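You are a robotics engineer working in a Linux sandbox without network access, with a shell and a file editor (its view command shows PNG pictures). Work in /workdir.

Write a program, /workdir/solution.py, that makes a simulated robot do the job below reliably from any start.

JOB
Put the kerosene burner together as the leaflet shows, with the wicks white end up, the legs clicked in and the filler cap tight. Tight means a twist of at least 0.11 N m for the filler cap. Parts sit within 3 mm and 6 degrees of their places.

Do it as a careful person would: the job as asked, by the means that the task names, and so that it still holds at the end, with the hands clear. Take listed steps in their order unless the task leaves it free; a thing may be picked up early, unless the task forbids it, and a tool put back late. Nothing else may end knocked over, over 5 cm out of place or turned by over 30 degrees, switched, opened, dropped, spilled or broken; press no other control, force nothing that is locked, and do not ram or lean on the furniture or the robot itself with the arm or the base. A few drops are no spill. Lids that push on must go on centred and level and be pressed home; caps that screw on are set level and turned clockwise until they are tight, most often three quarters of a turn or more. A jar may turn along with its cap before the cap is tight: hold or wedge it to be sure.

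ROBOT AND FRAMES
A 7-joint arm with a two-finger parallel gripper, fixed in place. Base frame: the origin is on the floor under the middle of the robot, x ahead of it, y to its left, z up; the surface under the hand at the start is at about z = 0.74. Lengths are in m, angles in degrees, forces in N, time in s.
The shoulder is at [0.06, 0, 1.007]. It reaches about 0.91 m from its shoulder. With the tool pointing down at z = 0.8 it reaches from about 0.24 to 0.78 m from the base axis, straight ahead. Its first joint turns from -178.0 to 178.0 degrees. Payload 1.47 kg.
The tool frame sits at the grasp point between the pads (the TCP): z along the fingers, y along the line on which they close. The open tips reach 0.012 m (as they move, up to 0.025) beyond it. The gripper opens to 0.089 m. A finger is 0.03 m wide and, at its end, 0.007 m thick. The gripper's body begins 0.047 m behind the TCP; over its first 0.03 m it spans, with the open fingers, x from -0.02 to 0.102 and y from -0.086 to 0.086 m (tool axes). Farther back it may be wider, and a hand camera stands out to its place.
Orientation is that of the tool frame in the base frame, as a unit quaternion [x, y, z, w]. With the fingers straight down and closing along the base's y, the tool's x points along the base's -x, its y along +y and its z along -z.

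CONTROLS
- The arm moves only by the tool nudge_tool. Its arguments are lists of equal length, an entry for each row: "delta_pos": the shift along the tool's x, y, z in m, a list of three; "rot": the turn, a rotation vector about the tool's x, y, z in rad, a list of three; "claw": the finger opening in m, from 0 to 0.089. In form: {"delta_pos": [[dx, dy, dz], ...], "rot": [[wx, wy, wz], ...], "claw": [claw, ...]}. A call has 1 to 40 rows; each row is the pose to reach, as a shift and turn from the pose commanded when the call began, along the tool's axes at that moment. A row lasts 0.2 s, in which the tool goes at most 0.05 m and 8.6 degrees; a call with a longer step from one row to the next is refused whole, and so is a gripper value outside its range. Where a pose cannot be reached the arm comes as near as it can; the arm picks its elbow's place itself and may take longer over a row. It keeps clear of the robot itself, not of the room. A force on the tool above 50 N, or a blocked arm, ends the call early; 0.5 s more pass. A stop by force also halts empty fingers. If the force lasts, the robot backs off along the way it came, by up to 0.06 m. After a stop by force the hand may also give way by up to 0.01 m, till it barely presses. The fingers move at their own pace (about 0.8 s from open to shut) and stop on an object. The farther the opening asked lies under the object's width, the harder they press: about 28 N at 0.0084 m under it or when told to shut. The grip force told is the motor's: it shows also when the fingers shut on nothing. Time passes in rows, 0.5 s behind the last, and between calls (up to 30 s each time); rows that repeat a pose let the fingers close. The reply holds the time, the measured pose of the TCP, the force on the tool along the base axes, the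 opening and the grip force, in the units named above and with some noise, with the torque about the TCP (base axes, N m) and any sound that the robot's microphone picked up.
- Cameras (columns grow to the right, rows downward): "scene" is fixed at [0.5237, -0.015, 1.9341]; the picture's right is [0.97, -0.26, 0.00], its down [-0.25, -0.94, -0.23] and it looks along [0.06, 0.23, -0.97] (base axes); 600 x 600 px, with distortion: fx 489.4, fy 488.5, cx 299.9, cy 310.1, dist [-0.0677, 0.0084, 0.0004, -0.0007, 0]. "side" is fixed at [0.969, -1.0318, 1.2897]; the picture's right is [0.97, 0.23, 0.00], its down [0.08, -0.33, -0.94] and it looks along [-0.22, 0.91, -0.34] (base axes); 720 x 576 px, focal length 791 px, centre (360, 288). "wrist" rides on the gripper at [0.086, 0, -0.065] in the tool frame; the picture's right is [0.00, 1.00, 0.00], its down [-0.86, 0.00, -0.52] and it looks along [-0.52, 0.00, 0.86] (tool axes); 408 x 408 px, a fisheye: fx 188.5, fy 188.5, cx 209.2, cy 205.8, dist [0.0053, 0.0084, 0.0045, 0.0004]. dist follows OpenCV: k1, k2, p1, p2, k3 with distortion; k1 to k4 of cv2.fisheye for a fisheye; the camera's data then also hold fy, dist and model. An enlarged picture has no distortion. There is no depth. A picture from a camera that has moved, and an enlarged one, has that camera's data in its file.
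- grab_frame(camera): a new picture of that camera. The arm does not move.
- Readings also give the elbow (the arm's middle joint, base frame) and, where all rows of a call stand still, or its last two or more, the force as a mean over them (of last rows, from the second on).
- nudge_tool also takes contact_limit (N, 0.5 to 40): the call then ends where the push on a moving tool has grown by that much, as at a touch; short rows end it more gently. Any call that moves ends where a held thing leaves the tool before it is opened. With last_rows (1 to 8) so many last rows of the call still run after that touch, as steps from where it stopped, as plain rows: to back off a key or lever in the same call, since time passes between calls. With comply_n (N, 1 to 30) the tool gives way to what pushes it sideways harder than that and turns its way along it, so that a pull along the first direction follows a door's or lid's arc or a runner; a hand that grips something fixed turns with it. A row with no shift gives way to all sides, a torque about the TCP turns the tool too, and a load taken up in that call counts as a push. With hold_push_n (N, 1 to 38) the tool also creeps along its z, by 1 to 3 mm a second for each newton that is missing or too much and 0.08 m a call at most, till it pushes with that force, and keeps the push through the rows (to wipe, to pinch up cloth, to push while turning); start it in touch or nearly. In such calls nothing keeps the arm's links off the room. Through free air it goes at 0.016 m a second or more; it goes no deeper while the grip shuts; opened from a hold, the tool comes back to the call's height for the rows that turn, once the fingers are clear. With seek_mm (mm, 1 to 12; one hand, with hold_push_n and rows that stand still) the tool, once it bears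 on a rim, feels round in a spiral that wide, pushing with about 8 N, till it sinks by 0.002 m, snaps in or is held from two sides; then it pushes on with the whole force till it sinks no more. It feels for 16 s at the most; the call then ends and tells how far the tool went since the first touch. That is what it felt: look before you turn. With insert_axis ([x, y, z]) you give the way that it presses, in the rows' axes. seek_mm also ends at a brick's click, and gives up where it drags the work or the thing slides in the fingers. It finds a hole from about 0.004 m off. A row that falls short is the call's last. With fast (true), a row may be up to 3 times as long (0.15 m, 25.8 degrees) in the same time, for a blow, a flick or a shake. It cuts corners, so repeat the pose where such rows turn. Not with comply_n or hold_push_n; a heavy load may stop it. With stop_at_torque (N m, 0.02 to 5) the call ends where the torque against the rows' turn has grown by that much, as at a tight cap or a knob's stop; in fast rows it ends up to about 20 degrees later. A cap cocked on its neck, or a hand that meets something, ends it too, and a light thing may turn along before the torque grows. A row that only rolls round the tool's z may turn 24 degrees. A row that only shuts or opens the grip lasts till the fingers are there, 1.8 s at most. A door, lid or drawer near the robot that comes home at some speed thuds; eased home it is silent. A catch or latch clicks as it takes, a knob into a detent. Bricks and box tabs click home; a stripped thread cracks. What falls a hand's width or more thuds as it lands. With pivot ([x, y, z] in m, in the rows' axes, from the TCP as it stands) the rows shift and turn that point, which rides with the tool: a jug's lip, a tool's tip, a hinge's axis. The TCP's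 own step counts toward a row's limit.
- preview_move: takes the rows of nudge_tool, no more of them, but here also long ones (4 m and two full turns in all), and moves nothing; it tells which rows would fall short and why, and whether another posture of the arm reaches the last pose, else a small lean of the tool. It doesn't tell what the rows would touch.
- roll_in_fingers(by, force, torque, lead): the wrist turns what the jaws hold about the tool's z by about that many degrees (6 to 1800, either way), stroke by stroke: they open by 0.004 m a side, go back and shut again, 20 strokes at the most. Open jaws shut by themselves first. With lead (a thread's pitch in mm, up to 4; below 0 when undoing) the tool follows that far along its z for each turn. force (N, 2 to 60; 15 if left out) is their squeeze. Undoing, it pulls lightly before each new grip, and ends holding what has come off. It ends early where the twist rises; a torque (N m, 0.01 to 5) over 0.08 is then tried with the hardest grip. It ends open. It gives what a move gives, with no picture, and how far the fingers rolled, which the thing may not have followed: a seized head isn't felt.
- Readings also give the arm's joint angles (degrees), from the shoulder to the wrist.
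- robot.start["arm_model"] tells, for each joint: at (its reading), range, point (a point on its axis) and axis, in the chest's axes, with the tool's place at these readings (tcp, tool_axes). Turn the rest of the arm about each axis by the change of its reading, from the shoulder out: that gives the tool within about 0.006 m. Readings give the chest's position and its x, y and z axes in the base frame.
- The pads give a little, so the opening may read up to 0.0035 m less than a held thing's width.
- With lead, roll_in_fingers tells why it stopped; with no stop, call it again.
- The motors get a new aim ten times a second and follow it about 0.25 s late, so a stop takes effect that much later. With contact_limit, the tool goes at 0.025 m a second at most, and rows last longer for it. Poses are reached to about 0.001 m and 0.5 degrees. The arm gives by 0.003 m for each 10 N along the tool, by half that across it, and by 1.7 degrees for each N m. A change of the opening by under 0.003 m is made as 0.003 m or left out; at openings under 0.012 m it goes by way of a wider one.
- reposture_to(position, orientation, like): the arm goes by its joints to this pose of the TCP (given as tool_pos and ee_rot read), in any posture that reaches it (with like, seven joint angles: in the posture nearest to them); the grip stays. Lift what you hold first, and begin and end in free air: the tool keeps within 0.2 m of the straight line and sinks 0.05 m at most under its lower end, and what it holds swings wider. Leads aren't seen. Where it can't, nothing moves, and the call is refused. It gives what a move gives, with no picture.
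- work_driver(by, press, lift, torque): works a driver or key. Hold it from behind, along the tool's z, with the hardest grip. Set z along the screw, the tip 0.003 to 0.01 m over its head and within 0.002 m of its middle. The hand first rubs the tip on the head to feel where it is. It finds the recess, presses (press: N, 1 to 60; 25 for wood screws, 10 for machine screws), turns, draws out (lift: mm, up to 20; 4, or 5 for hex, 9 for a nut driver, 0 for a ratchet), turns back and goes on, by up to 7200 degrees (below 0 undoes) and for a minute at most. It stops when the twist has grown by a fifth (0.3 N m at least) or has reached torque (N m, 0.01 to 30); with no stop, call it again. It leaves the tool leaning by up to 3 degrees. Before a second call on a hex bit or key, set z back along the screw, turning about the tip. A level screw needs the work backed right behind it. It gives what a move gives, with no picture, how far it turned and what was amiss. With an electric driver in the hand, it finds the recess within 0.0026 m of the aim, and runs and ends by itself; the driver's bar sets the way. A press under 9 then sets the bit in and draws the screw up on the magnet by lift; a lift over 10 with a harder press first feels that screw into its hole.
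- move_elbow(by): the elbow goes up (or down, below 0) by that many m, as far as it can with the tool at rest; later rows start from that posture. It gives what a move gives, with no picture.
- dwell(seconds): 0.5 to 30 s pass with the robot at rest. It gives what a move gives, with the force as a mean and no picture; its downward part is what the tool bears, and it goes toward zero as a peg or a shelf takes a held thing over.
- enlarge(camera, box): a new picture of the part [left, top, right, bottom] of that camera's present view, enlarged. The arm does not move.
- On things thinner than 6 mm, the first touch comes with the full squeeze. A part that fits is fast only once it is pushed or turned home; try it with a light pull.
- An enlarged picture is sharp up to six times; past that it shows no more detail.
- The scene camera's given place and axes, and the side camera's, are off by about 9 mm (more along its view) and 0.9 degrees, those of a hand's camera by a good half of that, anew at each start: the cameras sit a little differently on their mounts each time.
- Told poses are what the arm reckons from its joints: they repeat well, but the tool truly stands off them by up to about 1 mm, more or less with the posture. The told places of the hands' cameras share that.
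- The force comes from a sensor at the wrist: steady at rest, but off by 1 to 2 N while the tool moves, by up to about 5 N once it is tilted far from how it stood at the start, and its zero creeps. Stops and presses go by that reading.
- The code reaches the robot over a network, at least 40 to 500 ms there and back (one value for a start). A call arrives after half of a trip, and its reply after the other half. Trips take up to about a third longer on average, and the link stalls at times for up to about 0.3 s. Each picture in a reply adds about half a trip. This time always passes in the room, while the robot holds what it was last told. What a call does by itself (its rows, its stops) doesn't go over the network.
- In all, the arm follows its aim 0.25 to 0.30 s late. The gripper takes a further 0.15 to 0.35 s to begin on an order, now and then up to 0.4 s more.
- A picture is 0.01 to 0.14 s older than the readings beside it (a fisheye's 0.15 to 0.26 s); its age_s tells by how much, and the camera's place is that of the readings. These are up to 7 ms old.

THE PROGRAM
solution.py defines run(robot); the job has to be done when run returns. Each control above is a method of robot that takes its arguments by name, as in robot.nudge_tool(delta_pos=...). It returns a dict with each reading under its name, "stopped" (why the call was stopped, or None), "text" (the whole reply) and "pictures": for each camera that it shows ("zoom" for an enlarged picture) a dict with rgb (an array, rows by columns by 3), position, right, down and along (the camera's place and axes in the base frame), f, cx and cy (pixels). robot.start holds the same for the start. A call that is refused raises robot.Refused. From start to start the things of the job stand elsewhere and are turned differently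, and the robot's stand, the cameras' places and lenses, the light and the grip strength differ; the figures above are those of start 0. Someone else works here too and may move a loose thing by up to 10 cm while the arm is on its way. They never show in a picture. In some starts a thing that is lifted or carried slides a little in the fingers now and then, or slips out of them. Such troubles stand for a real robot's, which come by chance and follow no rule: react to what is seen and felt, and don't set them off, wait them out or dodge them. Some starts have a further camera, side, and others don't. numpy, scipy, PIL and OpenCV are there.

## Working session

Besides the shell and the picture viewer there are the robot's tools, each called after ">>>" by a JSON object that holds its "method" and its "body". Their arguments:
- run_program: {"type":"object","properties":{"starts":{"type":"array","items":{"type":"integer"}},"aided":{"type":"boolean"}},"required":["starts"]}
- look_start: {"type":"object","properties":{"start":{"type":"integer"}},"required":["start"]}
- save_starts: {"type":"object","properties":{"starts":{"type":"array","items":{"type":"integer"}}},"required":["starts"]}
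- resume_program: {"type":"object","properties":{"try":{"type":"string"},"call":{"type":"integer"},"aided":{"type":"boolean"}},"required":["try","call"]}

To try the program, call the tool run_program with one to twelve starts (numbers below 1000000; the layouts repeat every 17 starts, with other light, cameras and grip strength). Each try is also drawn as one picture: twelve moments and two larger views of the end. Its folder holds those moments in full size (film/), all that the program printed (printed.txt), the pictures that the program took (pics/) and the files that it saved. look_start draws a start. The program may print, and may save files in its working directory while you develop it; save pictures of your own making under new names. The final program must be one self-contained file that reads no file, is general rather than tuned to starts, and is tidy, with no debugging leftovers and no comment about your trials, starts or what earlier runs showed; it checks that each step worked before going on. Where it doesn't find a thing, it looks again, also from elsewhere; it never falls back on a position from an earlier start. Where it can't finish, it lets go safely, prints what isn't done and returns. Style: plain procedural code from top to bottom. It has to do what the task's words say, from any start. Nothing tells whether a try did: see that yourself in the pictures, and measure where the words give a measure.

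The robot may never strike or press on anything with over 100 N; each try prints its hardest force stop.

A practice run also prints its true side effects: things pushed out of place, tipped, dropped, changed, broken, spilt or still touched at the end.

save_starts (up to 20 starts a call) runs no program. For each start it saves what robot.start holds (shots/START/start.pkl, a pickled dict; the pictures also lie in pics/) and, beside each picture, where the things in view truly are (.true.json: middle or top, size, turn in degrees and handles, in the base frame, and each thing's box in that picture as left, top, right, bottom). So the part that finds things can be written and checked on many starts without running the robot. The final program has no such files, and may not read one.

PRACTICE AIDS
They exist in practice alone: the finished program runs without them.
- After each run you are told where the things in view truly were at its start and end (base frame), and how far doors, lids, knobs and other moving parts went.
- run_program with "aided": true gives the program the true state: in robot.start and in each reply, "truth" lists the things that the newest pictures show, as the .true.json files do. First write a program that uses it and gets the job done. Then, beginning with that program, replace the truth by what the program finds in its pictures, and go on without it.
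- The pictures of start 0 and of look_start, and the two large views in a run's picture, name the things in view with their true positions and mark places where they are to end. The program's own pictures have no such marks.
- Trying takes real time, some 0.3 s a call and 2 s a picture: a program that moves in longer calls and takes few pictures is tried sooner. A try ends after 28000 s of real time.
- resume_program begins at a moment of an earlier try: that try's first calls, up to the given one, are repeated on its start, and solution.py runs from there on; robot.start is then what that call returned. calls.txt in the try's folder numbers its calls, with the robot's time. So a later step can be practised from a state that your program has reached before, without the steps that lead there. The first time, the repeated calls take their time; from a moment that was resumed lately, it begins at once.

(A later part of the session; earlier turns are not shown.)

```bash
cd /workdir; cat src/d_motion.py src/e_plan.py
```

```text
# ---------------------------------------------------------------- the arm and the room

OPEN = 0.089
LEAST_SPARE = 0.008


def hand_axes(heading, lean=0.0):
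    """Fingers down and the camera's side towards heading; lean lifts that side."""
    return turn(heading * UP) @ np.diag([1.0, -1.0, -1.0]) @ turn((0, lean, 0))


def heading_of(tool):
    return np.arctan2(tool[0, 1], -tool[1, 1])


def swivel(tool):
    """The hand's heading against the arm's; the last joint takes it up."""
    return wrap(heading_of(tool) - bearing(tool[:3, 3]))


def wrist_of(tool):
    """The middle of the wrist joint in the tool frame, and the way from there to the shoulder."""
    way = tool[:3, :3].T @ (SHOULDER - tool[:3, 3]) + 0.2468 * UP
    offset = 0.076 * np.array([way[0], way[1], 0]) / np.hypot(way[0], way[1])
    return offset - 0.2468 * UP, way - offset


def spare(tool):
    """How much farther the arm could stretch."""
    return 0.649 - np.linalg.norm(wrist_of(tool)[1])


def wrist_bend(tool):
    """How far the hand is bent down or aside against the forearm; below 0 the wrist would have to flip."""
    way = -tool[:3, :3] @ wrist_of(tool)[1]
    length, outwards = np.linalg.norm(way), np.arctan2(way[1], way[0])
    slope = (np.arccos(-way[2] / length) - 12.7 * DEG
             - np.arccos(np.clip((length ** 2 + 0.3513 ** 2 - 0.2977 ** 2) / (2 * length * 0.3513), -1, 1)))
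    x, y, z = tool[:3, 2] @ turn(outwards * UP)
    return -x * np.cos(slope) - z * np.sin(slope) + 0.3 * abs(y)


@lru_cache
def hand_points(opening):
    """Points all over the hand and its camera, in the tool frame."""
    points = []
    for low, high in [*hand_boxes(opening), np.array([(0.025, -0.02, -0.12), (0.104, 0.02, -0.05)])]:
        counts = (high - low) / (0.006 if high[2] > -0.03 else 0.011)
        grid = np.stack(np.meshgrid(*map(np.linspace, low, high, counts.astype(int) + 2)), axis=-1).reshape(-1, 3)
        points.append(grid[((grid == low) | (grid == high)).any(axis=1)])
    return np.concatenate(points)


def body_points(tool, opening):
    """The hand and the wrist as balls: their middles and radii."""
    wrist, way = wrist_of(tool)
    side = np.cross(UP, wrist) / 0.076 * 0.04
    balls = np.array([-0.18 * UP, -0.24 * UP, wrist + side, wrist - side])
    hand = hand_points(round(opening, 3))
    return carry_points(tool, np.concatenate([hand, balls])), np.repeat([0, 0.05], [len(hand), len(balls)])


def fitted_things():
    return [('tank', S.tank)] + [(kind, S.tank @ seat) for kind, seat in S.fitted]


def things_but(part=None):
    return fitted_things() + [(thing.kind, thing.frame) for thing in S.loose if thing is not part]


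def pillars(things):
    """Things as upright tubes (x, y, inner radius, outer radius, top), with the holders of wicks and legs."""
    rows = []
    for kind, frame in things:
        for x, y, inner, outer, low, high in SHAPES[kind].drums:
            ends = carry_points(frame, np.linspace((x, y, low), (x, y, high), 1 if tilt_of(frame) < 0.1 else 6)[::-1])
            if tilt_of(frame) < 0.1:
                rows.append((*ends[0, :2], inner, outer, frame[2, 3] + high))
            else:
                rows += [(*end[:2], 0, outer, end[2] + outer * np.sin(tilt_of(frame))) for end in ends]
    holes = [frame for kind, frame in S.homes + things if in_holder(kind, frame)]
    return np.array(rows + [(*frame[:2, 3], 0, 0.03, S.table + HOLDER_TOP) for frame in holes])


def in_holder(kind, frame):
    return SHAPES[kind].foot > 0 and tilt_of(frame) < 0.3 and frame[2, 3] < S.table + HOLDER_TOP


def gaps(points, radii, tubes):
    """The least distance between the balls and each of the tubes."""
    low = points[:, 2] - radii < tubes[:, 4].max() + 0.03
    if not low.any():
        return np.full(len(tubes), 0.03)
    points, radii = points[low, None], radii[low, None]
    out = np.hypot(points[..., 0] - tubes[:, 0], points[..., 1] - tubes[:, 1])
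    aside = np.maximum(out - tubes[:, 3], np.where(tubes[:, 2] > 0, tubes[:, 2] - out, -1))
    above = points[..., 2] - tubes[:, 4]
    gap = np.hypot(np.maximum(aside, 0), np.maximum(above, 0)) + np.minimum(np.maximum(aside, above), 0)
    return (gap - radii).min(axis=0)


def board_gap(points, radii=0.0):
    x, y, z = carry_points(inverse(S.board), points).T
    face = (z * BOARD_BACK - y * BOARD_TOP) / np.hypot(BOARD_BACK, BOARD_TOP)
    return (np.max([abs(x) - BOARD_HALF, face, z - BOARD_TOP], axis=0) - radii).min()


def load_points(tool, load):
    """The hand's points and those of the load (kind, pose in the tool frame), if there is one."""
    points = carry_points(tool, hand_points(0.03))
    return points if load is None else np.concatenate([points, hull_points(load[0], tool @ load[1])])


def overhead(tool, load=None):
    """The same pose at the height at which hand and load pass over everything on the table."""
    tallest = max(S.table + 0.12, pillars(things_but())[:, 4].max())
    return raised(tool, tallest + (0.028 if load else 0.02) - load_points(tool, load)[:, 2].min())


def drawn_in(tool, load=None):
    """The pose drawn towards the shoulder till it is within reach and clear of the leaflet."""
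    tool = tool.copy()
    while spare(tool) < LEAST_SPARE - 0.001 or board_gap(load_points(tool, load)) < 0.02:
        if np.linalg.norm(tool[:2, 3] - SHOULDER[:2]) < 0.3:
            break
        tool[:2, 3] -= polar(0.004, bearing(tool[:3, 3]))
    return tool


# ---------------------------------------------------------------- moving

def note(reply):
    S.reply = reply
    if 'heard' in reply['text']: say('HEARD', [row for row in reply['text'].split('\n') if row.startswith('heard')])  #DBG
    S.at = pose(reply['tool_pos'], Rotation.from_quat(reply['ee_rot']).as_matrix())


def between(start, goal, share):
    change = turn_vector(start[:3, :3].T @ goal[:3, :3])
    return pose(start[:3, 3] + share * (goal[:3, 3] - start[:3, 3]), start[:3, :3] @ turn(share * change))


def line(start, goal, step=0.045, swing=8 * DEG):
    """Even rows from one pose to another."""
    change = inverse(start) @ goal
    count = int(max(np.linalg.norm(change[:3, 3]) / step, np.linalg.norm(turn_vector(change[:3, :3])) / swing)) + 1
    return [between(start, goal, (k + 1) / count) for k in range(count)]


def eased(count):
    return (1 - np.cos(np.linspace(0, np.pi, count + 1)[1:])) / 2


def glide(start, goal):
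    """Rows from one pose to another that start and end gently."""
    return [between(start, goal, share) for share in eased(len(line(start, goal, 0.022, 5 * DEG)) + 1)]


def follow(path, claw=None, **options):
    """Takes the tool through the poses, one a row; tells whether it was stopped on the way."""
    S.claw = S.claw if claw is None else claw
    path = [row for start, goal in zip([S.aim] + path, path) for row in line(start, goal)]
    for first in range(0, len(path), 40):
        part = path[first:first + 40]
        rows = [inverse(S.aim) @ goal for goal in part]
        note(S.robot.nudge_tool(delta_pos=[row[:3, 3].tolist() for row in rows],
                                rot=[turn_vector(row[:3, :3]).tolist() for row in rows],
                                claw=[float(S.claw)] * len(rows), **options))
        if S.reply['stopped']:
            way = [between(start, goal, share) for start, goal in zip([S.aim] + part, part)
                   for share in np.linspace(0, 1, 20)]
            S.aim = min(way, key=lambda point: np.linalg.norm((point - S.at)[:3] * (0.05, 0.05, 0.05, 1)))
            if np.linalg.norm(S.aim[:3, 3] - S.at[:3, 3]) > 0.004:
                S.aim = S.at.copy()
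            if 'asked' not in S.reply['stopped']: say('STOPPED', S.reply['stopped'][:170])  #DBG
        else:
            S.aim = part[-1]
        if S.load and (S.reply['finger_gap'] < 0.4 * S.way.hold.width or 'left the tool' in str(S.reply['stopped'])):
            kind, S.load = S.load[0], None
            raise Mishap(f'the {NAMES[kind]} slipped out of the fingers')
        if S.reply['stopped']:
            return True
    return False


def go(path, claw=None):
    """Follows a path through free air and comes to rest at its end."""
    if follow(path + path[-1:], claw) or np.linalg.norm((S.at - S.aim)[:3, 3]) > 0.008:
        raise Mishap('the arm did not get where it was sent')


def move(goal, claw=None):
    go(glide(S.aim, goal), claw)


def feel(goal, limit, step=0.004):
    """A slow straight move that ends at a touch; tells whether there was one."""
    return follow(line(S.aim, goal, step, 2 * DEG) + [goal], contact_limit=limit)


def set_fingers(opening):
    follow([S.aim] * 2, opening)


def travel(goal, claw=None):
    """Up, round the shoulder over everything on the table, and down to the goal."""
    start, end = (max(tool, overhead(tool, S.load), key=lambda frame: frame[2, 3]) for tool in (S.aim, goal))
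    if start is not S.aim and S.aim[2, 3] < start[2, 3] - 0.002:
        move(drawn_in(start, S.load) if spare(start) < LEAST_SPARE - 0.001 else start)
    first, last = (np.array([np.linalg.norm(tool[:2, 3] - SHOULDER[:2]), bearing(tool[:3, 3]), tool[2, 3],
                             swivel(tool), *turn_vector(hand_axes(heading_of(tool)).T @ tool[:3, :3])])
                   for tool in (S.aim, end))
    change = last - first
    count = max(np.linalg.norm(change[:3] * (1, max(first[0], last[0]), 1)) / 0.025,
                np.hypot(change[1] + change[3], np.linalg.norm(change[4:])) / (5 * DEG))
    path = []
    for share in eased(int(count) + 2):
        radius, angle, height, spin, *tilt = first + share * change
        place = SHOULDER[:2] + polar(radius, angle)
        path.append(drawn_in(pose((*place, height), hand_axes(angle + spin) @ turn(tilt)), S.load))
    go(path + glide(path[-1], goal), claw)


def jump(goal):
    """Goes by the joints to a pose in free air, elbow up; this also sets the commanded pose anew."""
    like = np.degrees([bearing(goal[:3, 3]), 0, 0, 80 * DEG, 0, 80 * DEG, -swivel(goal)])
    joints = S.reply['joint angles']
    if abs(joints[2]) < 30:
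        like[1::2] = joints[1::2]
    try:
        note(S.robot.reposture_to(position=goal[:3, 3].tolist(), like=like.tolist(),
                                  orientation=Rotation.from_matrix(goal[:3, :3]).as_quat().tolist()))
    except S.robot.Refused as refusal:  #DBG
        say('refused', refusal)  #DBG
        return False  #DBG
    except S.robot.Refused:
        return False
    S.aim = S.at.copy() if S.reply['stopped'] else goal
    return not S.reply['stopped']


def go_above(tool, claw=None):
    """Goes high above a pose and sets the arm's posture anew."""
    above = drawn_in(overhead(tool, S.load), S.load)
    travel(above, claw)
    jump(above)


def unleaned(tool):
    return pose(tool[:3, 3], hand_axes(heading_of(tool)))


def look(points):
    """An enlarged view from the hand camera that takes in the points."""
    lens = S.robot.start['pictures']['wrist']
    local = carry_points(inverse(S.at @ S.camera @ S.mount), points)
    flat = np.clip(local[:, :2] / np.maximum(local[:, 2:], 0.02), -1.3, 1.3)
    half = max(np.ptp(flat, axis=0).max() / 2, 0.19)
    corners = (flat.max(axis=0) + flat.min(axis=0)) / 2 + half * np.array([(-1, -1), (1, -1), (1, 1), (-1, 1)])
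    slope = np.linalg.norm(corners, axis=1, keepdims=True) + 1e-9
    u, v = ((lens['cx'], lens['cy']) + lens['f'] * corners * np.arctan(slope) / slope).T
    box = np.clip([u[0] + u[3], v[0] + v[1], u[1] + u[2], v[2] + v[3]], 0, 2 * len(lens['rgb'])) / 2
    reply = S.robot.enlarge(camera='wrist', box=[int(edge) for edge in box])
    keep_shot(reply)  #DBG
    return view_of(reply['pictures']['zoom'], S.at, S.reply['finger_gap'])


# ---------------------------------------------------------------- choosing a grip
# width: what the fingers read on the part; depth: how far below its top the finger tips go;
# wide, release: how much wider they open to take it and to let it go; wall: radius at which a wall is pinched;
# entry, seat: the height of its foot over the tank's as it meets its place, and when it is home

def handling(width, depth, wide, release, entry, seat, wall=0.0):
    return Bag(width=width, depth=depth, wide=wide, release=release, entry=entry, seat=seat, wall=wall)


HANDLING = {
    'cap': handling(0.0304, 0.011, 0.016, 0.009, 0.078, 0.0715),
    'wick': handling(0.012, 0.021, 0.014, 0.008, 0.090, 0.066),
    'inner': handling(0.048, 0.025, 0.018, 0.010, 0.097, 0.090),
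    'outer': handling(0.0052, 0.022, 0.017, 0.008, 0.090, 0.084, wall=0.0447),
    'spreader': handling(0.014, 0.011, 0.018, 0.010, 0.160, 0.154),
    'jacket': handling(0.0044, 0.0125, 0.018, 0.009, 0.084, 0.078, wall=0.0575),
    'leg': handling(0.0148, 0.040, 0.016, 0.011, 0.075, 0.062),
    'ring': handling(0.006, 0.018, 0.016, 0.011, 0.197, 0.1853),
}
SPINS = np.arange(0, 360, 7.5) * DEG
LEANS = np.arange(0, 56, 5) * DEG


def hold_at(cost, point, heading, lean, width, shift=0.0):
    """A hold whose finger tips' edge runs through a point of the part, shift behind the middle of that edge."""
    axes = hand_axes(heading, lean)
    return Bag(cost=cost, width=width, tool=pose(point + axes @ (shift, 0, -tip_depth(width)), axes))


def fin_holds(cost, lean, radius):
    grip = HANDLING['ring']
    point = np.array([*polar(radius, FINS[0]), SHAPES['ring'].height - grip.depth + 0.0155 * np.sin(lean)])
    return [hold_at(cost + extra, point, FINS[0] + side, lean, grip.width) for side, extra in ((np.pi, 0), (0, 0.5))]


@lru_cache
def sliding_holds():
    """Holds that will do to slide the ring: by a fin's outer end, or across the plate between two fins."""
    fins, found = pillars([('ring', pose())])[1:], []
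    for lean in LEANS:
        cost = lean / (10 * DEG)
        found += fin_holds(cost, lean, 0.09)
        for angle in FINS[0] + np.arange(20, 101, 10) * DEG:
            for side in (90 * DEG, -90 * DEG):
                point = np.array([*polar(0.0924, angle), 0.002 + 0.0155 * np.sin(lean)])
                hold = hold_at(cost + 1, point, angle + side, lean, 0.039)
                points = carry_points(hold.tool, hand_points(0.039 + HANDLING['ring'].wide))
                if gaps(points, np.zeros(len(points)), fins).min() > 0.004:
                    found.append(hold)
    return sorted(found, key=lambda hold: hold.cost)


@lru_cache
def holds(kind):
    """The ways to hold a part, with the tool's pose in the part's frame, cheapest first."""
    grip, found = HANDLING[kind], []
    height = SHAPES[kind].height - grip.depth
    for lean in LEANS:
        cost, shift = lean / (10 * DEG), grip.depth * np.sin(lean) / 2
        if kind == 'ring':
            found += fin_holds(cost, lean, 0.058)
        elif grip.wall:
            corner = 0.0155 * np.sin(lean) * (kind == 'jacket')
            found += [hold_at(cost + 400 * corner, np.array([0, side, height + corner]), 0, lean, grip.width)
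                      for side in (grip.wall, -grip.wall)]
        else:
            shift = min(0.013, lean * 0.03) if kind in ('cap', 'spreader') else shift
            found.append(hold_at(cost, height * UP, 0, lean, grip.width, shift))
    return sorted(found, key=lambda hold: hold.cost)


@lru_cache
def rising_holds(kind):
    """Holds that lean so far that they take a part as it lies, and then stand it up."""
    grip, model, found = HANDLING[kind], SHAPES[kind], []
    depths = {'wick': (0.012, 0.004), 'leg': (0.03, 0.015, 0.045, 0.06)}.get(kind, (0.012, 0.0))
    for lean in np.array([*range(-55, -29, 5), *range(35, 91, 5)]) * DEG:
        cost, way = (abs(lean) / (30 * DEG) - 1.5) ** 2, np.sign(lean)
        if not grip.wall:
            found += [hold_at(cost + rank / 2, np.array([way * min(model.radius - 0.002, 0.012), 0, model.height - depth]),
                              0, lean, grip.width, -0.0155 * way) for rank, depth in enumerate(depths)]
        elif abs(lean) < 56 * DEG:
            found += [hold_at(4 * cost, np.array([0, side, model.height - 0.016]), 0, lean, grip.width, 0.0155 * way)
                      for side in (grip.wall, -grip.wall)]
    return sorted(found, key=lambda hold: hold.cost)


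def spun(kind, frame):
    """The poses that are the same as this one to a part."""
    return [frame @ upright(0, 0, 0, spin) for spin in (np.radians([0, 120, 240]) if kind == 'ring' else SPINS)]


def reach_cost(tools):
    """How awkward the poses are for the arm."""
    slack, twist = min(map(spare, tools)), max(abs(swivel(tool)) for tool in tools)
    if slack < LEAST_SPARE or twist > 160 * DEG or min(map(wrist_bend, tools)) < 0.05:
        return np.inf
    return (twist / (120 * DEG)) ** 2 + max(0, 0.025 - slack) / 0.012 + (max(0, slack - 0.35) / 0.05) ** 2


def crowding_cost(tool, opening, tubes):
    """How near the hand comes to other things; over 30 where it would touch one."""
    points, radii = body_points(tool, opening)
    if (points[:, 2] - radii).min() < S.table + 0.001:
        return np.inf
    gap = np.append(gaps(points, radii, tubes), board_gap(points, radii) - 0.015)
    return (np.maximum(0, 1 - gap / 0.012) ** 2).sum() * 4 + 30 * (gap.min() < 0)


def best_spin(kind, frame, hold, opening, things, lift, bound=np.inf):
    """The cheapest (cost, pose of the part) for the hand to be at a part with this hold, and to lift it."""
    options = [(reach_cost([part @ hold, raised(part @ hold, lift)]), part) for part in spun(kind, frame)]
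    tubes, best = pillars(things), (np.inf, None)
    for cost, part in sorted(options, key=lambda pair: pair[0]):
        if cost >= min(bound, best[0]):
            break
        eye = Bag(frame=raised(part @ hold, 0.03) @ S.camera, tool=None)
        cost += crowding_cost(part @ hold, opening, tubes)
        cost += 2 * hidden(carry_points(part, circle(SHAPES[kind].radius, 6, z=0.02)), eye, things).mean()
        if cost < best[0]:
            best = cost, part
    return best


def plan_seat(kind, seat, hold, width, bound=np.inf):
    """The cheapest (cost, seat turned about its axis) for a part that is held in this way."""
    tool = S.tank @ seat @ hold
    lift = overhead(tool, (kind, inverse(hold)))[2, 3] - tool[2, 3]
    cost, end = best_spin(kind, S.tank @ seat, hold, width + HANDLING[kind].release, things_but(), lift, bound)
    return cost, seat if end is None else inverse(S.tank) @ end


def plan(part, seat):
    """The cheapest way to take a part and to set it on its seat, or None."""
    best, least, kind = None, 30, part.kind
    for hold in holds(kind):
        if hold.cost >= least:
            break
        taking, start = best_spin(kind, part.frame, hold.tool, hold.width + HANDLING[kind].wide,
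                                  things_but(part), 0.05, least - hold.cost)
        if hold.cost + taking < least:
            putting, end = plan_seat(kind, seat, hold.tool, hold.width, least - hold.cost - taking)
            if hold.cost + taking + putting < least:
                best, least = Bag(hold=hold, start=start, seat=end), hold.cost + taking + putting
    return best


def plan_slide(ring):
    """A way to slide the ring a little over the table so that a fin comes nearer and faces the arm, or None."""
    def remoteness(frame):
        inwards = bearing(frame[:3, 3]) + np.pi
        askew = min(abs(wrap(yaw_of(frame) + fin - inwards)) for fin in FINS)
        return np.linalg.norm(frame[:2, 3] - SHOULDER[:2]) + 0.1 * askew ** 2

    def rim_gap(frame):
        points = carry_points(frame, circle(SHAPES['ring'].radius, 48, z=0.006))
        return min(gaps(points, np.zeros(len(points)), tubes).min(), board_gap(points))

    tubes, inwards = pillars(things_but(ring)), bearing(ring.frame[:3, 3]) + np.pi
    goals = [pose((*polar(far, inwards + side * DEG), 0)) @ ring.frame @ upright(0, 0, 0, spin * DEG)
             for far in (0.045, 0.03, 0.015, 0) for side in (0, -30, 30) for spin in range(-60, 61, 10)]
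    room = min(0.008, rim_gap(ring.frame) - 0.001)
    goals = [goal for goal in goals if remoteness(goal) < remoteness(ring.frame) - 0.02 and rim_gap(goal) > room]
    grips = [(hold, start) for hold in sliding_holds() for start in spun('ring', ring.frame)
             if reach_cost([start @ hold.tool, raised(start @ hold.tool, 0.035)]) < 3]
    for goal in sorted(goals, key=remoteness):
        for hold, start in grips:
            end, opening = goal @ inverse(ring.frame) @ start, hold.width + HANDLING['ring'].wide
            tools = [between(start, end, share) @ hold.tool for share in (0, 0.5, 1)]
            if (reach_cost(tools + [raised(tools[2], 0.035)]) < 3
                    and max(crowding_cost(tool, opening, tubes) for tool in tools) < 10):
                return Bag(hold=hold, start=start, end=end)
    return None


def plan_rising(part):
    """The cheapest way to take a fallen part and to stand it where one of its kind stood, or None."""
    kind, model, things = part.kind, SHAPES[part.kind], things_but(part)
    opening, tubes = HANDLING[kind].width + HANDLING[kind].release + 0.002, pillars(things)
    homes, ends = [frame for other, frame in S.homes if other == kind], [part.frame]
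    if not model.foot:
        homes.append(upright(*carry_points(part.frame, model.height / 2 * UP)[:2], S.table))
        ends.append(part.frame @ pose(model.height * UP, turn((np.pi, 0, 0))))
    homes = [home for home in homes if all(apart(home, frame) > model.radius + min(SHAPES[other].radius, 0.122) + 0.003
                                           for other, frame in things)]
    best, least = None, 30
    for hold in rising_holds(kind):
        taking = []
        for start in [frame for end in ends for frame in spun(kind, end)[::2]]:
            tool = start @ hold.tool
            cost = hold.cost + 4 * tool[2, 1] ** 2 + reach_cost([tool, raised(tool, 0.05)])
            if cost < least and tool[2, 2] < 0 and abs(tool[2, 1]) < (0.1 if model.foot else 0.75):
                taking.append((cost + crowding_cost(tool, opening, tubes), start))
        cost, start = min(taking, key=lambda pair: pair[0], default=(np.inf, None))
        for home in homes if cost < least else ():
            putting, end = best_spin(kind, home, hold.tool, opening, things, 0.05, least - cost)
            if cost + putting < least:
                best, least = Bag(hold=hold, start=start, end=end, opening=opening), cost + putting
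    say('rising', least, best and [round(np.arcsin(best.hold.tool[2, 0]) / DEG)] + [(round(swivel(frame @ best.hold.tool) / DEG), round(spare(frame @ best.hold.tool), 3)) for frame in (best.start, best.end)])  #DBG
    return best


def seats():
    """The parts and their poses on the tank, in the leaflet's order."""
    sockets = sorted(SOCKETS, key=lambda xy: -np.linalg.norm(carry_points(S.tank, (*xy, 0)) - SHOULDER))
    places = ([('cap', NECK)] + [('wick', hole) for hole in HOLES]
              + [(kind, (0, 0)) for kind in ('inner', 'outer', 'spreader', 'jacket')]
              + [('leg', socket) for socket in sockets] + [('ring', (0, 0))])
    return [(kind, upright(*place, HANDLING[kind].seat)) for kind, place in places]
```

```bash
cd /workdir; cat src/f_find.py src/z_debug.py build.py
```

```text
# ---------------------------------------------------------------- finding things

SURE = 0.48  # the share of a thing's edges that must agree with a picture


def table_middle():
    camera = S.robot.start['pictures']['scene']
    return camera['position'] + camera['along'] * (TABLE_HEIGHT - camera['position'][2]) / camera['along'][2]


def park(side):
    """Takes the arm out of the scene camera's view, to the easier (0) or the other (1) side of the table."""
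    if S.tank is not None:
        follow(glide(S.aim, drawn_in(max(S.aim, overhead(S.aim), key=lambda tool: tool[2, 3]))))
    middle = bearing(table_middle())
    angles = sorted([middle + 80 * DEG, middle - 80 * DEG], key=abs)
    for angle in angles[side:] + angles[:side] + [middle]:
        if jump(pose((*(SHOULDER[:2] + polar(0.32, angle)), TABLE_HEIGHT + 0.36), hand_axes(angle))):
            return


def missing():
    """How many parts of each kind are not on the burner yet."""
    return {kind: count - [other for other, _ in S.fitted].count(kind) for kind, count in COUNTS.items()}


def on_burner(part):
    return part.frame[2, 3] > S.table + 0.04 and apart(part.frame, S.tank) < 0.12


def in_range(frame):
    return 0.27 < np.linalg.norm(frame[:2, 3] - SHOULDER[:2]) < 1.1


def survey(side=0):
    """Takes the rough places of the tank, the leaflet and the loose parts from the scene camera."""
    park(side)
    size = len(S.robot.start['pictures']['scene']['rgb'])
    tile = size // 2 + 10
    tiles = [S.robot.enlarge(camera='scene', box=[x, y, x + tile, y + tile])['pictures']['zoom']
             for x in (0, size - tile) for y in (0, size - tile)]
    S.overview = view = view_of(stitch(tiles))
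    keep_scene(view)  #DBG
    view.frame = S.scene_error @ view.frame
    yaws = yaw_of(S.tank) + np.arange(-45, 46, 3) * DEG if S.fitted else None
    tank, board, things = read_overview(view, table_middle(), missing(), yaws)
    if tank is None:
        raise Mishap('the kerosene tank is not in sight')
    if not S.fitted or apart(tank, S.tank) > 0.015:
        S.tank = tank
    S.board = board
    S.loose = [*filter(on_burner, S.loose), *(Bag(kind=kind, frame=frame) for kind, frame in things if in_range(frame))]
    say('survey', [(t.kind, t.frame[:2, 3].round(3).tolist()) for t in S.loose], 'tank', S.tank[:2, 3].round(3))  #DBG


def around(middle, radius, height=0.0):
    return np.concatenate([circle(radius, 12, *middle[:2], S.table + z) for z in (0, height)])


def fit_from_afar(view, tank):
    """Fits the tank in a view whose camera may sit nearer or farther than it is told."""
    sight_line = view.frame[:3, 3] - carry_points(tank, 0.075 * UP)
    shifts = lattice(*[np.arange(-14, 14.1, 1.4) / 1000] * 2, np.arange(-16, 17, 4) / 1000, 0, 0, 0)
    shifts[:, :3] = shifts[:, :3] * (1, 1, 0) + shifts[:, 2:3] * sight_line / np.linalg.norm(sight_line)
    spins = lattice(*[(-0.001, 0, 0.001)] * 3, 0, 0, np.arange(-10, 10.1, 1) * DEG)
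    fits = [locate(view, 'tank', start, spins, freedom=(0.01, 0.01, 0.01, 0.02, 0.02, 0.2), doubt=0)
            for start in search(view, 'tank', tank, shifts, (), pose(tank[:3, 3]), 0.0)]
    return max(fits, key=lambda pair: pair[1], default=(tank, 0.0))


def learn_camera():
    """Looks at the tank from several sides to find both it and the hand camera exactly."""
    rough, first, views, tanks = S.tank, None, [], []
    stances = [(0, 0, 0.21), (-40, 0, 0.15), (-150, -20, 0.19), (-90, 0, 0.16), (0, 30, 0.2), (60, -25, 0.19),
               (110, 0, 0.16)]
    for spin, lean, height in stances * 2:
        axes = hand_axes(bearing(S.tank[:3, 3]) + spin * DEG, lean * DEG)
        goal = drawn_in(pose((*(S.tank[:2, 3] - 0.02 * axes[:2, 0]), S.table + height), axes))
        if first is None:
            jump(goal)
        travel(goal, OPEN)
        for radius in (0.125, 0.22) if views else (0.2,):
            view = look(around(S.tank[:3, 3], radius, 0.06))
            S.hand_tint = table_tint(view)[:2] if S.hand_tint is None else S.hand_tint
            yaws = yaw_of(S.tank) + np.arange(-9, 10, 3) * DEG * (1 if radius < 0.21 else 4)
            frame = scan(view, SHAPES['tank'], S.tank[:3, 3], radius - 0.08, yaws=yaws)[0][1]
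            frame, support = fit_from_afar(view, frame)
            record('cal', view, [('tank', frame)], support)  #DBG
            if support > SURE:
                break
        else:
            continue
        first = frame if first is None else first
        if views and apart(frame, S.tank) > 0.03:
            views, tanks = [], []
        views.append(view)
        tanks.append(frame)
        S.tank = upright(*frame[:2, 3], S.table, yaw_of(frame))
        if len(views) == len(stances):
            break
    if len(views) < 4:
        raise Mishap('the hand camera does not show the kerosene tank')
    mount, tank, supports = calibrate(views, tanks)
    say('mount', (mount[:3, 3] * 1e3).round(1), tank[:3, 3].round(4), np.round(supports, 2))  #DBG
    if np.median(supports) < 0.6:
        raise Mishap('the views of the kerosene tank do not agree')
    S.mount, S.tank, S.table = mount, tank, tank[2, 3]
    error = (tank if apart(tank, first) < 0.02 else first)[:2, 3] - rough[:2, 3]
    S.scene_error = pose((*error, 0)) @ S.scene_error
    S.overview.frame = S.scene_error @ S.overview.told
    for frame in [S.board] + [thing.frame for thing in S.loose]:
        frame[:3, 3] += (*error, S.table - rough[2, 3])


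def floor_of(kind, frame):
    """The height under which a part is hidden in its holder."""
    return S.table + HOLDER_TOP - 0.001 if in_holder(kind, frame) else 0.0


def open_ground(view, things=()):
    """The pixels that show neither the fingers, nor the tank, nor the given things."""
    covers = [hull_points(kind, frame) for kind, frame in [('tank', S.tank), *things]]
    if view.tool is None:
        covers.append(board_points(S.board))
    else:
        covers += [carry_points(view.tool, np.stack(np.meshgrid(*zip(low, high)), axis=-1).reshape(-1, 3))
                   for low, high in hand_boxes(view.opening)[:-1]]
    return 1 - np.max([silhouette(view, points) for points in covers], axis=0)


def find_standing(view, kind, middle, span, count):
    """Up to count poses at which a hand camera's view shows a part of this kind standing on the table."""
    others = [(other, frame) for other, frame in things_but() if other != kind or frame[2, 3] > S.table + 0.03]
    found = []
    for score, frame in scan(view, SHAPES[kind], middle, span, count + 2, open_ground(view)):
        if score > 0.35 * SHAPES[kind].enough and apart(frame, S.tank) > 0.11 + SHAPES[kind].radius:
            found.append(locate(view, kind, frame, NEARBY, others, floor=floor_of(kind, frame), doubt=0))
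    say('  find', kind, [round(float(support), 2) for _, support in found], quiet=True)  #DBG
    frames = []
    for frame, support in sorted(found, key=lambda pair: -pair[1]):
        if support > SURE and all(apart(frame, other) > 0.025 for other in frames):
            frames.append(upright(*frame[:2, 3], S.table + SHAPES[kind].foot, yaw_of(frame)))
    return frames[:count]


def look_around(part):
    """Renews the places of the loose parts near this one; gives those of its own kind that were seen."""
    middle = part.frame[:3, 3]
    view = look(around(middle, 0.11 + SHAPES[part.kind].radius / 2, SHAPES[part.kind].height))
    seen = []
    for kind, count in missing().items():
        old = [thing for thing in S.loose if thing.kind == kind]
        if any(apart(thing.frame, part.frame) < 0.22 for thing in old):
            centre = middle if kind == part.kind else np.mean([thing.frame[:3, 3] for thing in old], axis=0)
            new = [Bag(kind=kind, frame=frame) for frame in find_standing(view, kind, centre, 0.15, count)]
            kept = [thing for thing in old if all(apart(thing.frame, other.frame) > 0.02 for other in new)]
            S.loose = [thing for thing in S.loose if thing.kind != kind] + (new + kept)[:count]
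            seen += new
    record('wide ' + part.kind, view, [(thing.kind, thing.frame) for thing in seen])  #DBG
    return [thing for thing in seen if thing.kind == part.kind]


def look_closely(part):
    """Measures a loose part from just above; tells whether it is still there."""
    view = look(hull_points(part.kind, part.frame))
    frame, support = locate(view, part.kind, part.frame, NEARBY, things_but(part), basis=pose(part.frame[:3, 3]),
                            floor=floor_of(part.kind, part.frame))
    record('near ' + part.kind, view, [(part.kind, frame)], support, (frame - part.frame)[:3, 3] * 1e3)  #DBG
    if support > SURE:
        part.frame = slid(part.frame, frame)
    return support > (0.62 if SHAPES[part.kind].foot else SURE)


def find_fallen(kind):
    """Seeks a part that has fallen over in the overview, and measures it from both sides with the hand camera."""
    model, others = LYING[kind], things_but()
    free = open_ground(S.overview, [thing for thing in others if thing[0] == 'ring'])
    for score, rough in scan(S.overview, model, S.tank[:2, 3], 0.75, 3, free):
        say('lying?', kind, score, rough[:2, 3].round(3).tolist())  #DBG
        if score < 0.72 or not in_range(rough):
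            continue
        views = []
        for side in (90 * DEG, -90 * DEG):
            spin = np.clip(wrap(yaw_of(rough) + side - bearing(rough[:3, 3])), -140 * DEG, 140 * DEG)
            go_above(pose(rough[:3, 3], hand_axes(bearing(rough[:3, 3]) + spin)), OPEN)
            views.append(look(around(rough[:3, 3], SHAPES[kind].height / 2 + 0.05, 2 * model.radius)))
            if len(views) == 1:
                rough = scan(views[0], coarse(model, 0.0015), rough[:3, 3], 0.05, 1, open_ground(views[0]))[0][1]
                record('lying1 ' + kind, views[0], [], rough[:2, 3].round(3).tolist())  #DBG
        frame, support = fit_lying(views, kind, rough, others)
        record('lying2 ' + kind, views[1], [(kind, frame)], support, tilt_of(frame) / DEG)  #DBG
        if support > 0.33:
            return Bag(kind=kind, frame=frame)
    raise Mishap(f'the {NAMES[kind]} was not found')


def find_tank(view, others=()):
    """Renews the tank's place from a view; tells whether the view shows it."""
    others = [*things_but()[1:], *others]
    changes = lattice(*[np.arange(-9, 9.1, 1) / 1000] * 2, 0, 0, 0, np.arange(-6, 6.1, 1.5) * DEG)
    frame, support = fit([view], 'tank', S.tank, others, (0.002, 0.002, 0.0003, 0.001, 0.001, 0.02))
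    if support < 0.7:
        frame, support = locate(view, 'tank', frame, changes, others)
    if support < SURE:
        yaws = yaw_of(S.tank) + np.arange(-45, 46, 3) * DEG
        rough = scan(view, SHAPES['tank'], S.tank[:3, 3], 0.12, yaws=yaws)[0][1]
        frame, support = locate(view, 'tank', rough, changes, others)
    S.note = f'tank {support:.2f} {((frame - S.tank)[:2, 3] * 1e3).round(1)} {wrap(yaw_of(frame) - yaw_of(S.tank)) / DEG:.1f}'  #DBG
    if support > SURE:
        S.tank = upright(*frame[:2, 3], S.table, yaw_of(frame))
    return support > SURE


def measure_load(view):
    """Renews how a wide part sits in the fingers, in which it may have slid or sagged."""
    kind = S.load[0]
    frame = S.at @ S.way.grip
    basis = upright(*carry_points(S.at, (tip_depth(view.opening) - 0.008) * UP), heading_of(S.at))
    changes = lattice(0, 0, np.arange(-HANDLING[kind].depth, 0.001, 0.0007), np.arange(-3, 3.1, 1) * DEG,
                      np.arange(-8, 8.1, 1) * DEG * (2 if kind == 'ring' else 1), 0)
    freedom = (0.0007, 0.0005, 0.002, 0.01, 0.01, 0.02 if kind == 'ring' else 1e-4)
    best, support = locate(view, kind, frame, changes, things_but(), freedom, basis, doubt=0.1)
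    change = inverse(basis) @ best @ inverse(frame) @ basis  #DBG
    S.note += f' load {support:.2f} {(change[:3, 3] * 1e3).round(1)} {(turn_vector(change[:3, :3]) / DEG).round(1)}'  #DBG
    if support > 0.4:
        S.load = kind, inverse(S.at) @ best


def find_on_seat(kind, seat):
    """The pose of a part that was let go on its seat, or None if it is not seen there."""
    grip, frame = HANDLING[kind], S.tank @ seat
    view = look(hull_points(kind, frame))
    nearby = np.arange(-6, 6.1, 1) / 1000
    changes = lattice(nearby, nearby, np.arange(0, grip.entry - seat[2, 3] + 0.002, 0.002), 0, 0, 0)
    found, support = locate(view, kind, frame, changes, things_but(), (0.002, 0.002, 0.002, 0.03, 0.03, 0.01),
                            floor=S.table + grip.entry if SHAPES[kind].foot else 0.0, doubt=0.15)
    record('seat ' + kind, view, [(kind, found)], support, (found - frame)[:3, 3] * 1e3, tilt_of(found) / DEG)  #DBG
    return found if support > 0.4 else None


LOG, LINES = [], []
np.set_printoptions(precision=3, suppress=True, linewidth=200)


def say(*words, quiet=False):
    text = ' '.join(f'{w:.2f}' if isinstance(w, float) else str(w.round(1)) if isinstance(w, np.ndarray) and abs(w).max() > 1.5 else str(w) for w in words)
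    LINES.append(f"[{S.reply.get('time_s', 0):.0f}] {text}" if hasattr(S, 'reply') else text)


def keep_shot(reply):
    S.shot = reply


def keep_scene(view):
    LOG.append(dict(tag='scene', view=dict(vars(view), tones=None, maps={}, image=cv2.imencode('.png', view.image.round().clip(0, 255).astype(np.uint8))[1]),
                    error=S.scene_error, table=S.table, fitted=list(S.fitted), tank=S.tank, time=S.reply['time_s']))
    say(f'#{len(LOG) - 1}', 'scene')


def keep_truth():
    view = look(around(S.at[:3, 3], 0.3))
    record('mishap', view, [])


def record(tag, view, items, *words):
    pic = dict(S.shot['pictures']['zoom'])
    pic['rgb'] = cv2.imencode('.png', pic['rgb'])[1]
    LOG.append(dict(tag=tag, pic=pic, tool=view.tool, gap=view.opening, items=items, mount=S.mount, table=S.table, tint=S.hand_tint,
                    tank=S.tank, board=S.board, fitted=list(S.fitted), loose=[(t.kind, t.frame) for t in S.loose], load=S.load,
                    truth=S.shot.get('truth'), taken=getattr(S, 'taken', None), aim=S.aim, q=S.reply['joint angles'], time=S.reply['time_s']))
    say(f'#{len(LOG) - 1}', tag, *words)


def finish_log():
    pickle.dump(LOG, open('log.pkl', 'wb'))
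    open('log.txt', 'w').write('\n'.join(LINES) + '\n')
    print('fitted', len(S.fitted), 'time', S.reply['time_s'])
import glob,sys,re
final='final' in sys.argv
files=[f for f in sorted(glob.glob('/workdir/src/*.py')) if not(final and 'z_debug' in f)]
text=''.join(open(f).read() for f in files)
if final:text=''.join(l for l in text.splitlines(True) if '#DBG' not in l)
compile(text,'solution.py','exec');open('/workdir/solution.py','w').write(text);print(len(text.splitlines()),'lines')
```

```bash
cd /workdir; cat src/g_steps.py
```

```text
# ---------------------------------------------------------------- taking

def hover(tool, kind, frame):
    """The pose with the finger tips a little above a part."""
    lowest = carry_points(tool, hand_points(0.03))[:, 2].min()
    return raised(tool, hull_points(kind, frame)[:, 2].max() + 0.012 - lowest)


def close_on(part, way):
    """Goes on to a loose part from close by and grips it; tells whether it is in the fingers."""
    hold, before, opening = way.hold, S.aim, S.claw
    tool = way.start @ hold.tool
    if not feel(tool, 4) or np.linalg.norm((S.at - tool)[:3, 3]) < 0.0035:
        way.grip = inverse(S.at) @ way.start
        way.grip[1, 3] = inverse(hold.tool)[1, 3]
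        set_fingers(0)
        say('gripped', part.kind, str(S.reply['finger_gap']), S.reply['finger_force'], f'lean {np.arccos(-hold.tool[2, 2]) / DEG:.0f}')  #DBG
        if holding(hold.width):
            S.way, S.load = way, (part.kind, way.grip)
            S.taken = S.load  #DBG
            S.loose = [thing for thing in S.loose if thing is not part]
            return True
        set_fingers(opening)
    say('MISSED', part.kind, (S.at - tool)[:3, 3] * 1e3)  #DBG
    move(before)
    return False


def grasp(part, way):
    """Looks closely at a standing part and grips it; tells whether it is in the fingers."""
    kind, hold = part.kind, way.hold
    spin, wide = inverse(part.frame) @ way.start, hold.width + HANDLING[kind].wide
    travel(hover(way.start @ hold.tool, kind, part.frame), min(OPEN, wide + 0.012))
    if not look_closely(part):
        return False
    way.start = part.frame @ spin
    move(hover(way.start @ hold.tool, kind, part.frame), wide)
    return close_on(part, way)


def holding(width):
    return abs(S.reply['finger_gap'] - width) < max(0.0025, 0.15 * width)


def let_go():
    """Opens the fingers a little and draws them up off the part."""
    kind, frame = S.load[0], S.at @ S.load[1]
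    S.load = None
    set_fingers(S.way.hold.width + HANDLING[kind].release)
    follow(line(S.aim, raised(S.aim, 0.02), 0.006))
    move(hover(S.aim, kind, frame))


def lift():
    follow(line(S.aim, raised(S.aim, 0.02), 0.005) + glide(raised(S.aim, 0.02), raised(S.aim, 0.05)))


def set_down(frame):
    """Stands the load on the table or in its holder, trying round about if it lands beside the hole."""
    tool = frame @ inverse(S.way.grip)
    travel(raised(tool, 0.05))
    record('down', look(np.concatenate([hull_points(S.load[0], S.at @ S.load[1]), hull_points(S.load[0], frame)])), [(S.load[0], S.at @ S.load[1]), (S.load[0], frame)])  #DBG
    for attempt in range(30 if in_holder(S.load[0], frame) else 1):
        aim = pose((*polar(0.0009 * np.sqrt(attempt), attempt * 137.5 * DEG), 0)) @ tool
        if attempt:
            follow([raised(S.aim, 0.004), raised(aim, S.aim[2, 3] + 0.004 - aim[2, 3])])
        feel(raised(aim, -0.004), 3)
        say('set down', attempt, (S.at - tool)[:3, 3] * 1e3, np.array(S.reply['joint angles']), quiet=True)  #DBG
        if S.at[2, 3] < tool[2, 3] + 0.007:
            break
    let_go()


def stand_up(part):
    """Takes a fallen part and stands it upright; the hand swivels only while its fingers point down."""
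    way = plan_rising(part)
    if way is None:
        raise Mishap(f'there is no way to stand the {NAMES[part.kind]} up')
    start, end = way.start @ way.hold.tool, way.end @ way.hold.tool
    go_above(unleaned(start))
    travel(start @ pose(-0.045 * UP), way.opening)
    if close_on(part, way):
        say('joints', np.array(S.reply['joint angles']))  #DBG
        lift()
        go_above(unleaned(start))
        go_above(unleaned(end))
        set_down(way.end)
        S.loose.append(Bag(kind=part.kind, frame=way.end))
        go_above(unleaned(end))


def slide_ring(ring):
    """Brings a ring that lies too far out for a sound grip nearer; tells whether it did."""
    way = plan_slide(ring)
    if way is None or not grasp(ring, way):
        return False
    start = raised(S.aim, 0.001)
    end = raised(way.end @ way.hold.tool, 0.001)
    follow([between(start, end, share) for share in eased(25)] + [raised(end, -0.001)], contact_limit=10)
    S.loose.append(Bag(kind='ring', frame=slid(way.start, S.at @ way.grip)))
    say('slid ring', (S.loose[-1].frame - way.start)[:2, 3] * 1e3, S.reply['stopped'])  #DBG
    let_go()
    return True


def inspect(part, seat):
    """Looks at the place of a loose part from above; gives the part of its kind that is nearest to it, or None."""
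    way = plan(part, seat)
    tool = way.start @ way.hold.tool if way else pose(part.frame[:3, 3], hand_axes(bearing(part.frame[:3, 3])))
    go_above(tool, OPEN)
    return min(look_around(part), key=lambda thing: apart(thing.frame, part.frame), default=None)


def take(kind, seat):
    """Finds a part of this kind and lifts it."""
    place, slides = SHOULDER, 0
    for _ in range(8):
        guess = min((thing for thing in S.loose if thing.kind == kind), default=None,
                    key=lambda thing: (not on_burner(thing), np.linalg.norm(thing.frame[:2, 3] - place[:2])))
        if guess is None:
            if kind not in LYING:
                break
            stand_up(find_fallen(kind))
            continue
        part = guess if on_burner(guess) else inspect(guess, seat)
        if part is None:
            S.loose = [thing for thing in S.loose if thing is not guess]
            continue
        place, way = part.frame[:3, 3], plan(part, seat)
        if apart(part.frame, guess.frame) > 0.03:
            say('moved', kind, apart(part.frame, guess.frame))  #DBG
            continue
        if kind == 'ring' and slides < 2 and (way is None or way.hold.cost > 2.6) and slide_ring(part):
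            slides += 1
        elif way is None:
            raise Mishap(f'there is no way to grip the {NAMES[kind]}')
        elif grasp(part, way):
            if not on_burner(part):
                S.homes.append((kind, way.start))
            return lift()
    raise Mishap(f'the {NAMES[kind]} was not found and taken')


# ---------------------------------------------------------------- setting on

def tool_for(height):
    """The tool pose that holds the load upright over its seat, with its foot at this height over the tank's."""
    seat = S.way.seat
    return raised(S.tank @ seat, height - seat[2, 3]) @ inverse(S.load[1])


def sight(wide):
    """Measures the tank and the load in one view; tells whether the tank is where it was."""
    kind, before = S.load[0], S.tank
    load = S.at @ S.load[1]
    whole = around(S.tank[:3, 3], 0.115, 0.06)
    middle = np.concatenate([around(S.tank[:3, 3], 0.065, 0.09)[12:],
                             around((S.tank @ S.way.seat)[:3, 3], 0.025, HANDLING[kind].entry)[12:]])
    for points in (whole if wide else middle, around(S.tank[:3, 3], 0.23)):
        view = look(np.concatenate([hull_points(kind, load), points]))
        if find_tank(view, [(kind, load)]):
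            break
        record('LOST ' + kind, view, [(kind, load), ('tank', S.tank)], S.note)  #DBG
    else:
        raise Mishap('the kerosene tank is not where it was')
    if SHAPES[kind].radius > 0.02:
        measure_load(view)
    record(('high ' if wide else 'low ') + kind, view, [(kind, S.at @ S.load[1]), ('tank', S.tank)], S.note)  #DBG
    return apart(S.tank, before) < 0.01


def bring_over():
    """Carries the load high over its seat, following the tank if that has been moved."""
    kind, hold = S.load[0], S.way.hold
    for _ in range(4):
        travel(drawn_in(overhead(tool_for(HANDLING[kind].entry), S.load), S.load))
        if sight(True):
            return
        cost, S.way.seat = plan_seat(kind, S.way.seat, hold.tool, hold.width)
        say('tank moved', cost)  #DBG
        if cost > 30:
            break
    raise Mishap(f'the {NAMES[kind]} cannot be brought over its place')


def snapped():
    """Pushes the leg that stands in its socket home; tells whether it was heard to click."""
    for limit in (18, 21):
        feel(raised(S.aim, -0.022), limit, 0.002)
        say('push', limit, f'short {((S.at @ S.load[1])[2, 3] - S.table - HANDLING["leg"].seat) * 1e3:.1f}', S.reply['wrist_force'])  #DBG
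        if any(row.startswith('heard') and 'snap' in row for row in S.reply['text'].splitlines()):
            return True
    return False


def insert():
    """Lowers the load on to its seat, trying round about if it lands on a rim."""
    kind = S.load[0]
    grip = HANDLING[kind]
    unseen_slide = min(grip.depth, 0.03) if SHAPES[kind].radius < 0.02 else 0.0
    clear = grip.entry + max(0.012, unseen_slide)
    bring_over()
    for attempt in range(7):
        move(tool_for(clear))
        if not sight(False):
            bring_over()
            continue
        offset = pose((*polar(0.002 * (attempt > 1), attempt * 72 * DEG), 0))
        move(offset @ tool_for(clear))
        touched = feel(offset @ tool_for(grip.seat - 0.010), 5, 0.0025)
        short = (S.at @ S.load[1])[2, 3] - S.table - grip.seat
        say('insert', kind, touched, f'short {short * 1e3:.1f}', S.reply['wrist_force'], str(S.reply['finger_gap']))  #DBG
        if touched and (snapped() if kind == 'leg' else short < (grip.entry - grip.seat) / 2):
            return
    move(tool_for(clear))
    raise Mishap(f'the {NAMES[kind]} does not go on to its place')


def misplaced(kind, seat):
    """Looks at a part that was let go on its seat; gives its pose if it sits beside it, and else None."""
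    set_fingers(min(OPEN, S.claw + 0.03))
    frames = []
    for spin in (0, 50 * DEG, -100 * DEG):
        if spin:
            axes = hand_axes(bearing(S.at[:3, 3]) + np.clip(swivel(S.aim) + spin, -150 * DEG, 150 * DEG))
            above = hover(pose((S.tank @ seat)[:3, 3], axes), kind, raised(S.tank @ seat, 0.02))
            travel(drawn_in(max(above, overhead(above), key=lambda tool: tool[2, 3])), OPEN)
            find_tank(look(around(S.tank[:3, 3], 0.15, 0.06)), [(kind, S.tank @ seat)])
        frame = find_on_seat(kind, seat)
        if frame is not None:
            if np.linalg.norm((frame - S.tank @ seat)[:3, 3]) < 0.003 and tilt_of(frame) < 3 * DEG:
                return None
            frames.append(frame)
    if not frames:
        raise Mishap(f'the {NAMES[kind]} is not seen on its place')
    return frames[0]


# ---------------------------------------------------------------- the filler cap

def twist():
    return float(S.reply['torque'][2])


def tighten_cap(seat):
    """Turns the cap clockwise, a quarter turn at a time, until it resists; tells whether it is tight."""
    grip, stroke, lead, thread = HANDLING['cap'], 90 * DEG, 0.003, 0.0056
    opening = grip.width + grip.release
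    tubes = pillars(things_but())
    options = []
    for hold in holds('cap')[:8]:
        for part in spun('cap', S.tank @ seat):
            tools = [part @ upright(0, 0, -0.005, -share * stroke) @ hold.tool for share in (0, 0.5, 1)]
            cost = hold.cost + reach_cost(tools + [raised(tool, 0.035) for tool in tools])
            if cost < min([option[0] for option in options], default=30):
                options.append((cost + max(crowding_cost(tool, opening, tubes) for tool in tools), part, hold))
    if not options:
        raise Mishap('the filler cap is out of reach')
    _, start, hold = min(options, key=lambda option: option[0])

    def at(angle, sunk):
        return start @ upright(0, 0, -min(sunk, thread), -angle) @ hold.tool

    travel(raised(at(0, 0), 0.025), opening)
    feel(at(0, 0), 4)
    sunk, tight = 0.0, False
    for count in range(14):
        rest = twist()
        set_fingers(0)
        if not holding(grip.width):
            break
        stopped = follow([at(share * stroke, sunk + share * lead / 4) for share in np.linspace(0, 1, 24)[1:]],
                         stop_at_torque=0.16)
        say('stroke', count, stopped, f'{wrap(heading_of(at(0, 0)) - heading_of(S.at)) / DEG:.0f}', round(twist() - rest, 2), S.reply['wrist_force'], S.reply['torque'])  #DBG
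        done = wrap(heading_of(at(0, 0)) - heading_of(S.aim))
        sunk += lead * done / (2 * np.pi)
        if stopped:
            twists = []
            while len(twists) < 10 and max(twists, default=0) < 0.22:
                done += 2.5 * DEG
                follow([at(done, sunk)] * 3)
                twists.append(twist() - rest)
            say('twists', np.round(twists, 2))  #DBG
            tight = max(twists) > 0.14
            if tight:
                break
        set_fingers(opening)
        follow([at(angle, sunk) for angle in np.linspace(done, 0, 13)[1:]] + [at(0, sunk)])
    set_fingers(opening)
    move(raised(S.aim, 0.03))
    return tight


def screw_down(seat):
    """Tightens the cap that is set on the neck and looks whether it has gone down the thread."""
    home = upright(*NECK, 0.066)
    if not tighten_cap(seat) or misplaced('cap', home) is not None:
        raise Mishap('the filler cap is not tight')
    S.fitted[-1], S.tight = ('cap', home), True


# ---------------------------------------------------------------- the job

def put_on(kind, seat):
    """Takes a part and sets it on its seat, again if it comes to sit beside it."""
    for _ in range(3):
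        take(kind, seat)
        insert()
        let_go()
        frame = None if kind == 'leg' else misplaced(kind, S.way.seat)
        if frame is None:
            S.fitted.append((kind, S.way.seat))
            return
        S.loose.append(Bag(kind=kind, frame=frame))
    raise Mishap(f'the {NAMES[kind]} does not stay on its place')


def persist(step, *arguments):
    """Does a step; after a mishap it frees the hand, surveys the table anew and tries again."""
    for attempt in range(5):
        try:
            if S.load:
                set_down(S.way.start)
            if attempt or S.tank is None:
                survey(attempt // 2 % 2)
            return step(*arguments)
        except Mishap as mishap:
            print(f'Mishap: {mishap}.')
            say('MISHAP', mishap)  #DBG
            keep_truth()  #DBG
    raise Mishap('it does not get any further')


def run(robot):
    vars(S).update(robot=robot, mount=np.eye(4), scene_error=np.eye(4), table=TABLE_HEIGHT, hand_tint=None,
                   tank=None, board=None, loose=[], fitted=[], homes=[], load=None, claw=OPEN, tight=False)
    note(robot.start)
    S.aim = S.at.copy()
    S.camera = inverse(S.at) @ view_of(robot.start['pictures']['wrist']).told
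    try:
        persist(learn_camera)
        for kind, seat in seats():
            persist(put_on, kind, seat)
            if kind == 'cap':
                persist(screw_down, seat)
        print('The burner is put together.')
    except Mishap:
        left = [f'{count} x {NAMES[kind]}' for kind, count in missing().items() if count]
        print('Not done:', ', '.join(left + ['tightening the filler cap'] * (not S.tight)))
    except Exception:  #DBG
        import traceback  #DBG
        print(traceback.format_exc()[-1200:])  #DBG
    try:
        if S.load:
            set_down(S.way.start)
        park(0)
    except Mishap as mishap:
        print(f'The hand is not clear: {mishap}.')
    finish_log()  #DBG
```

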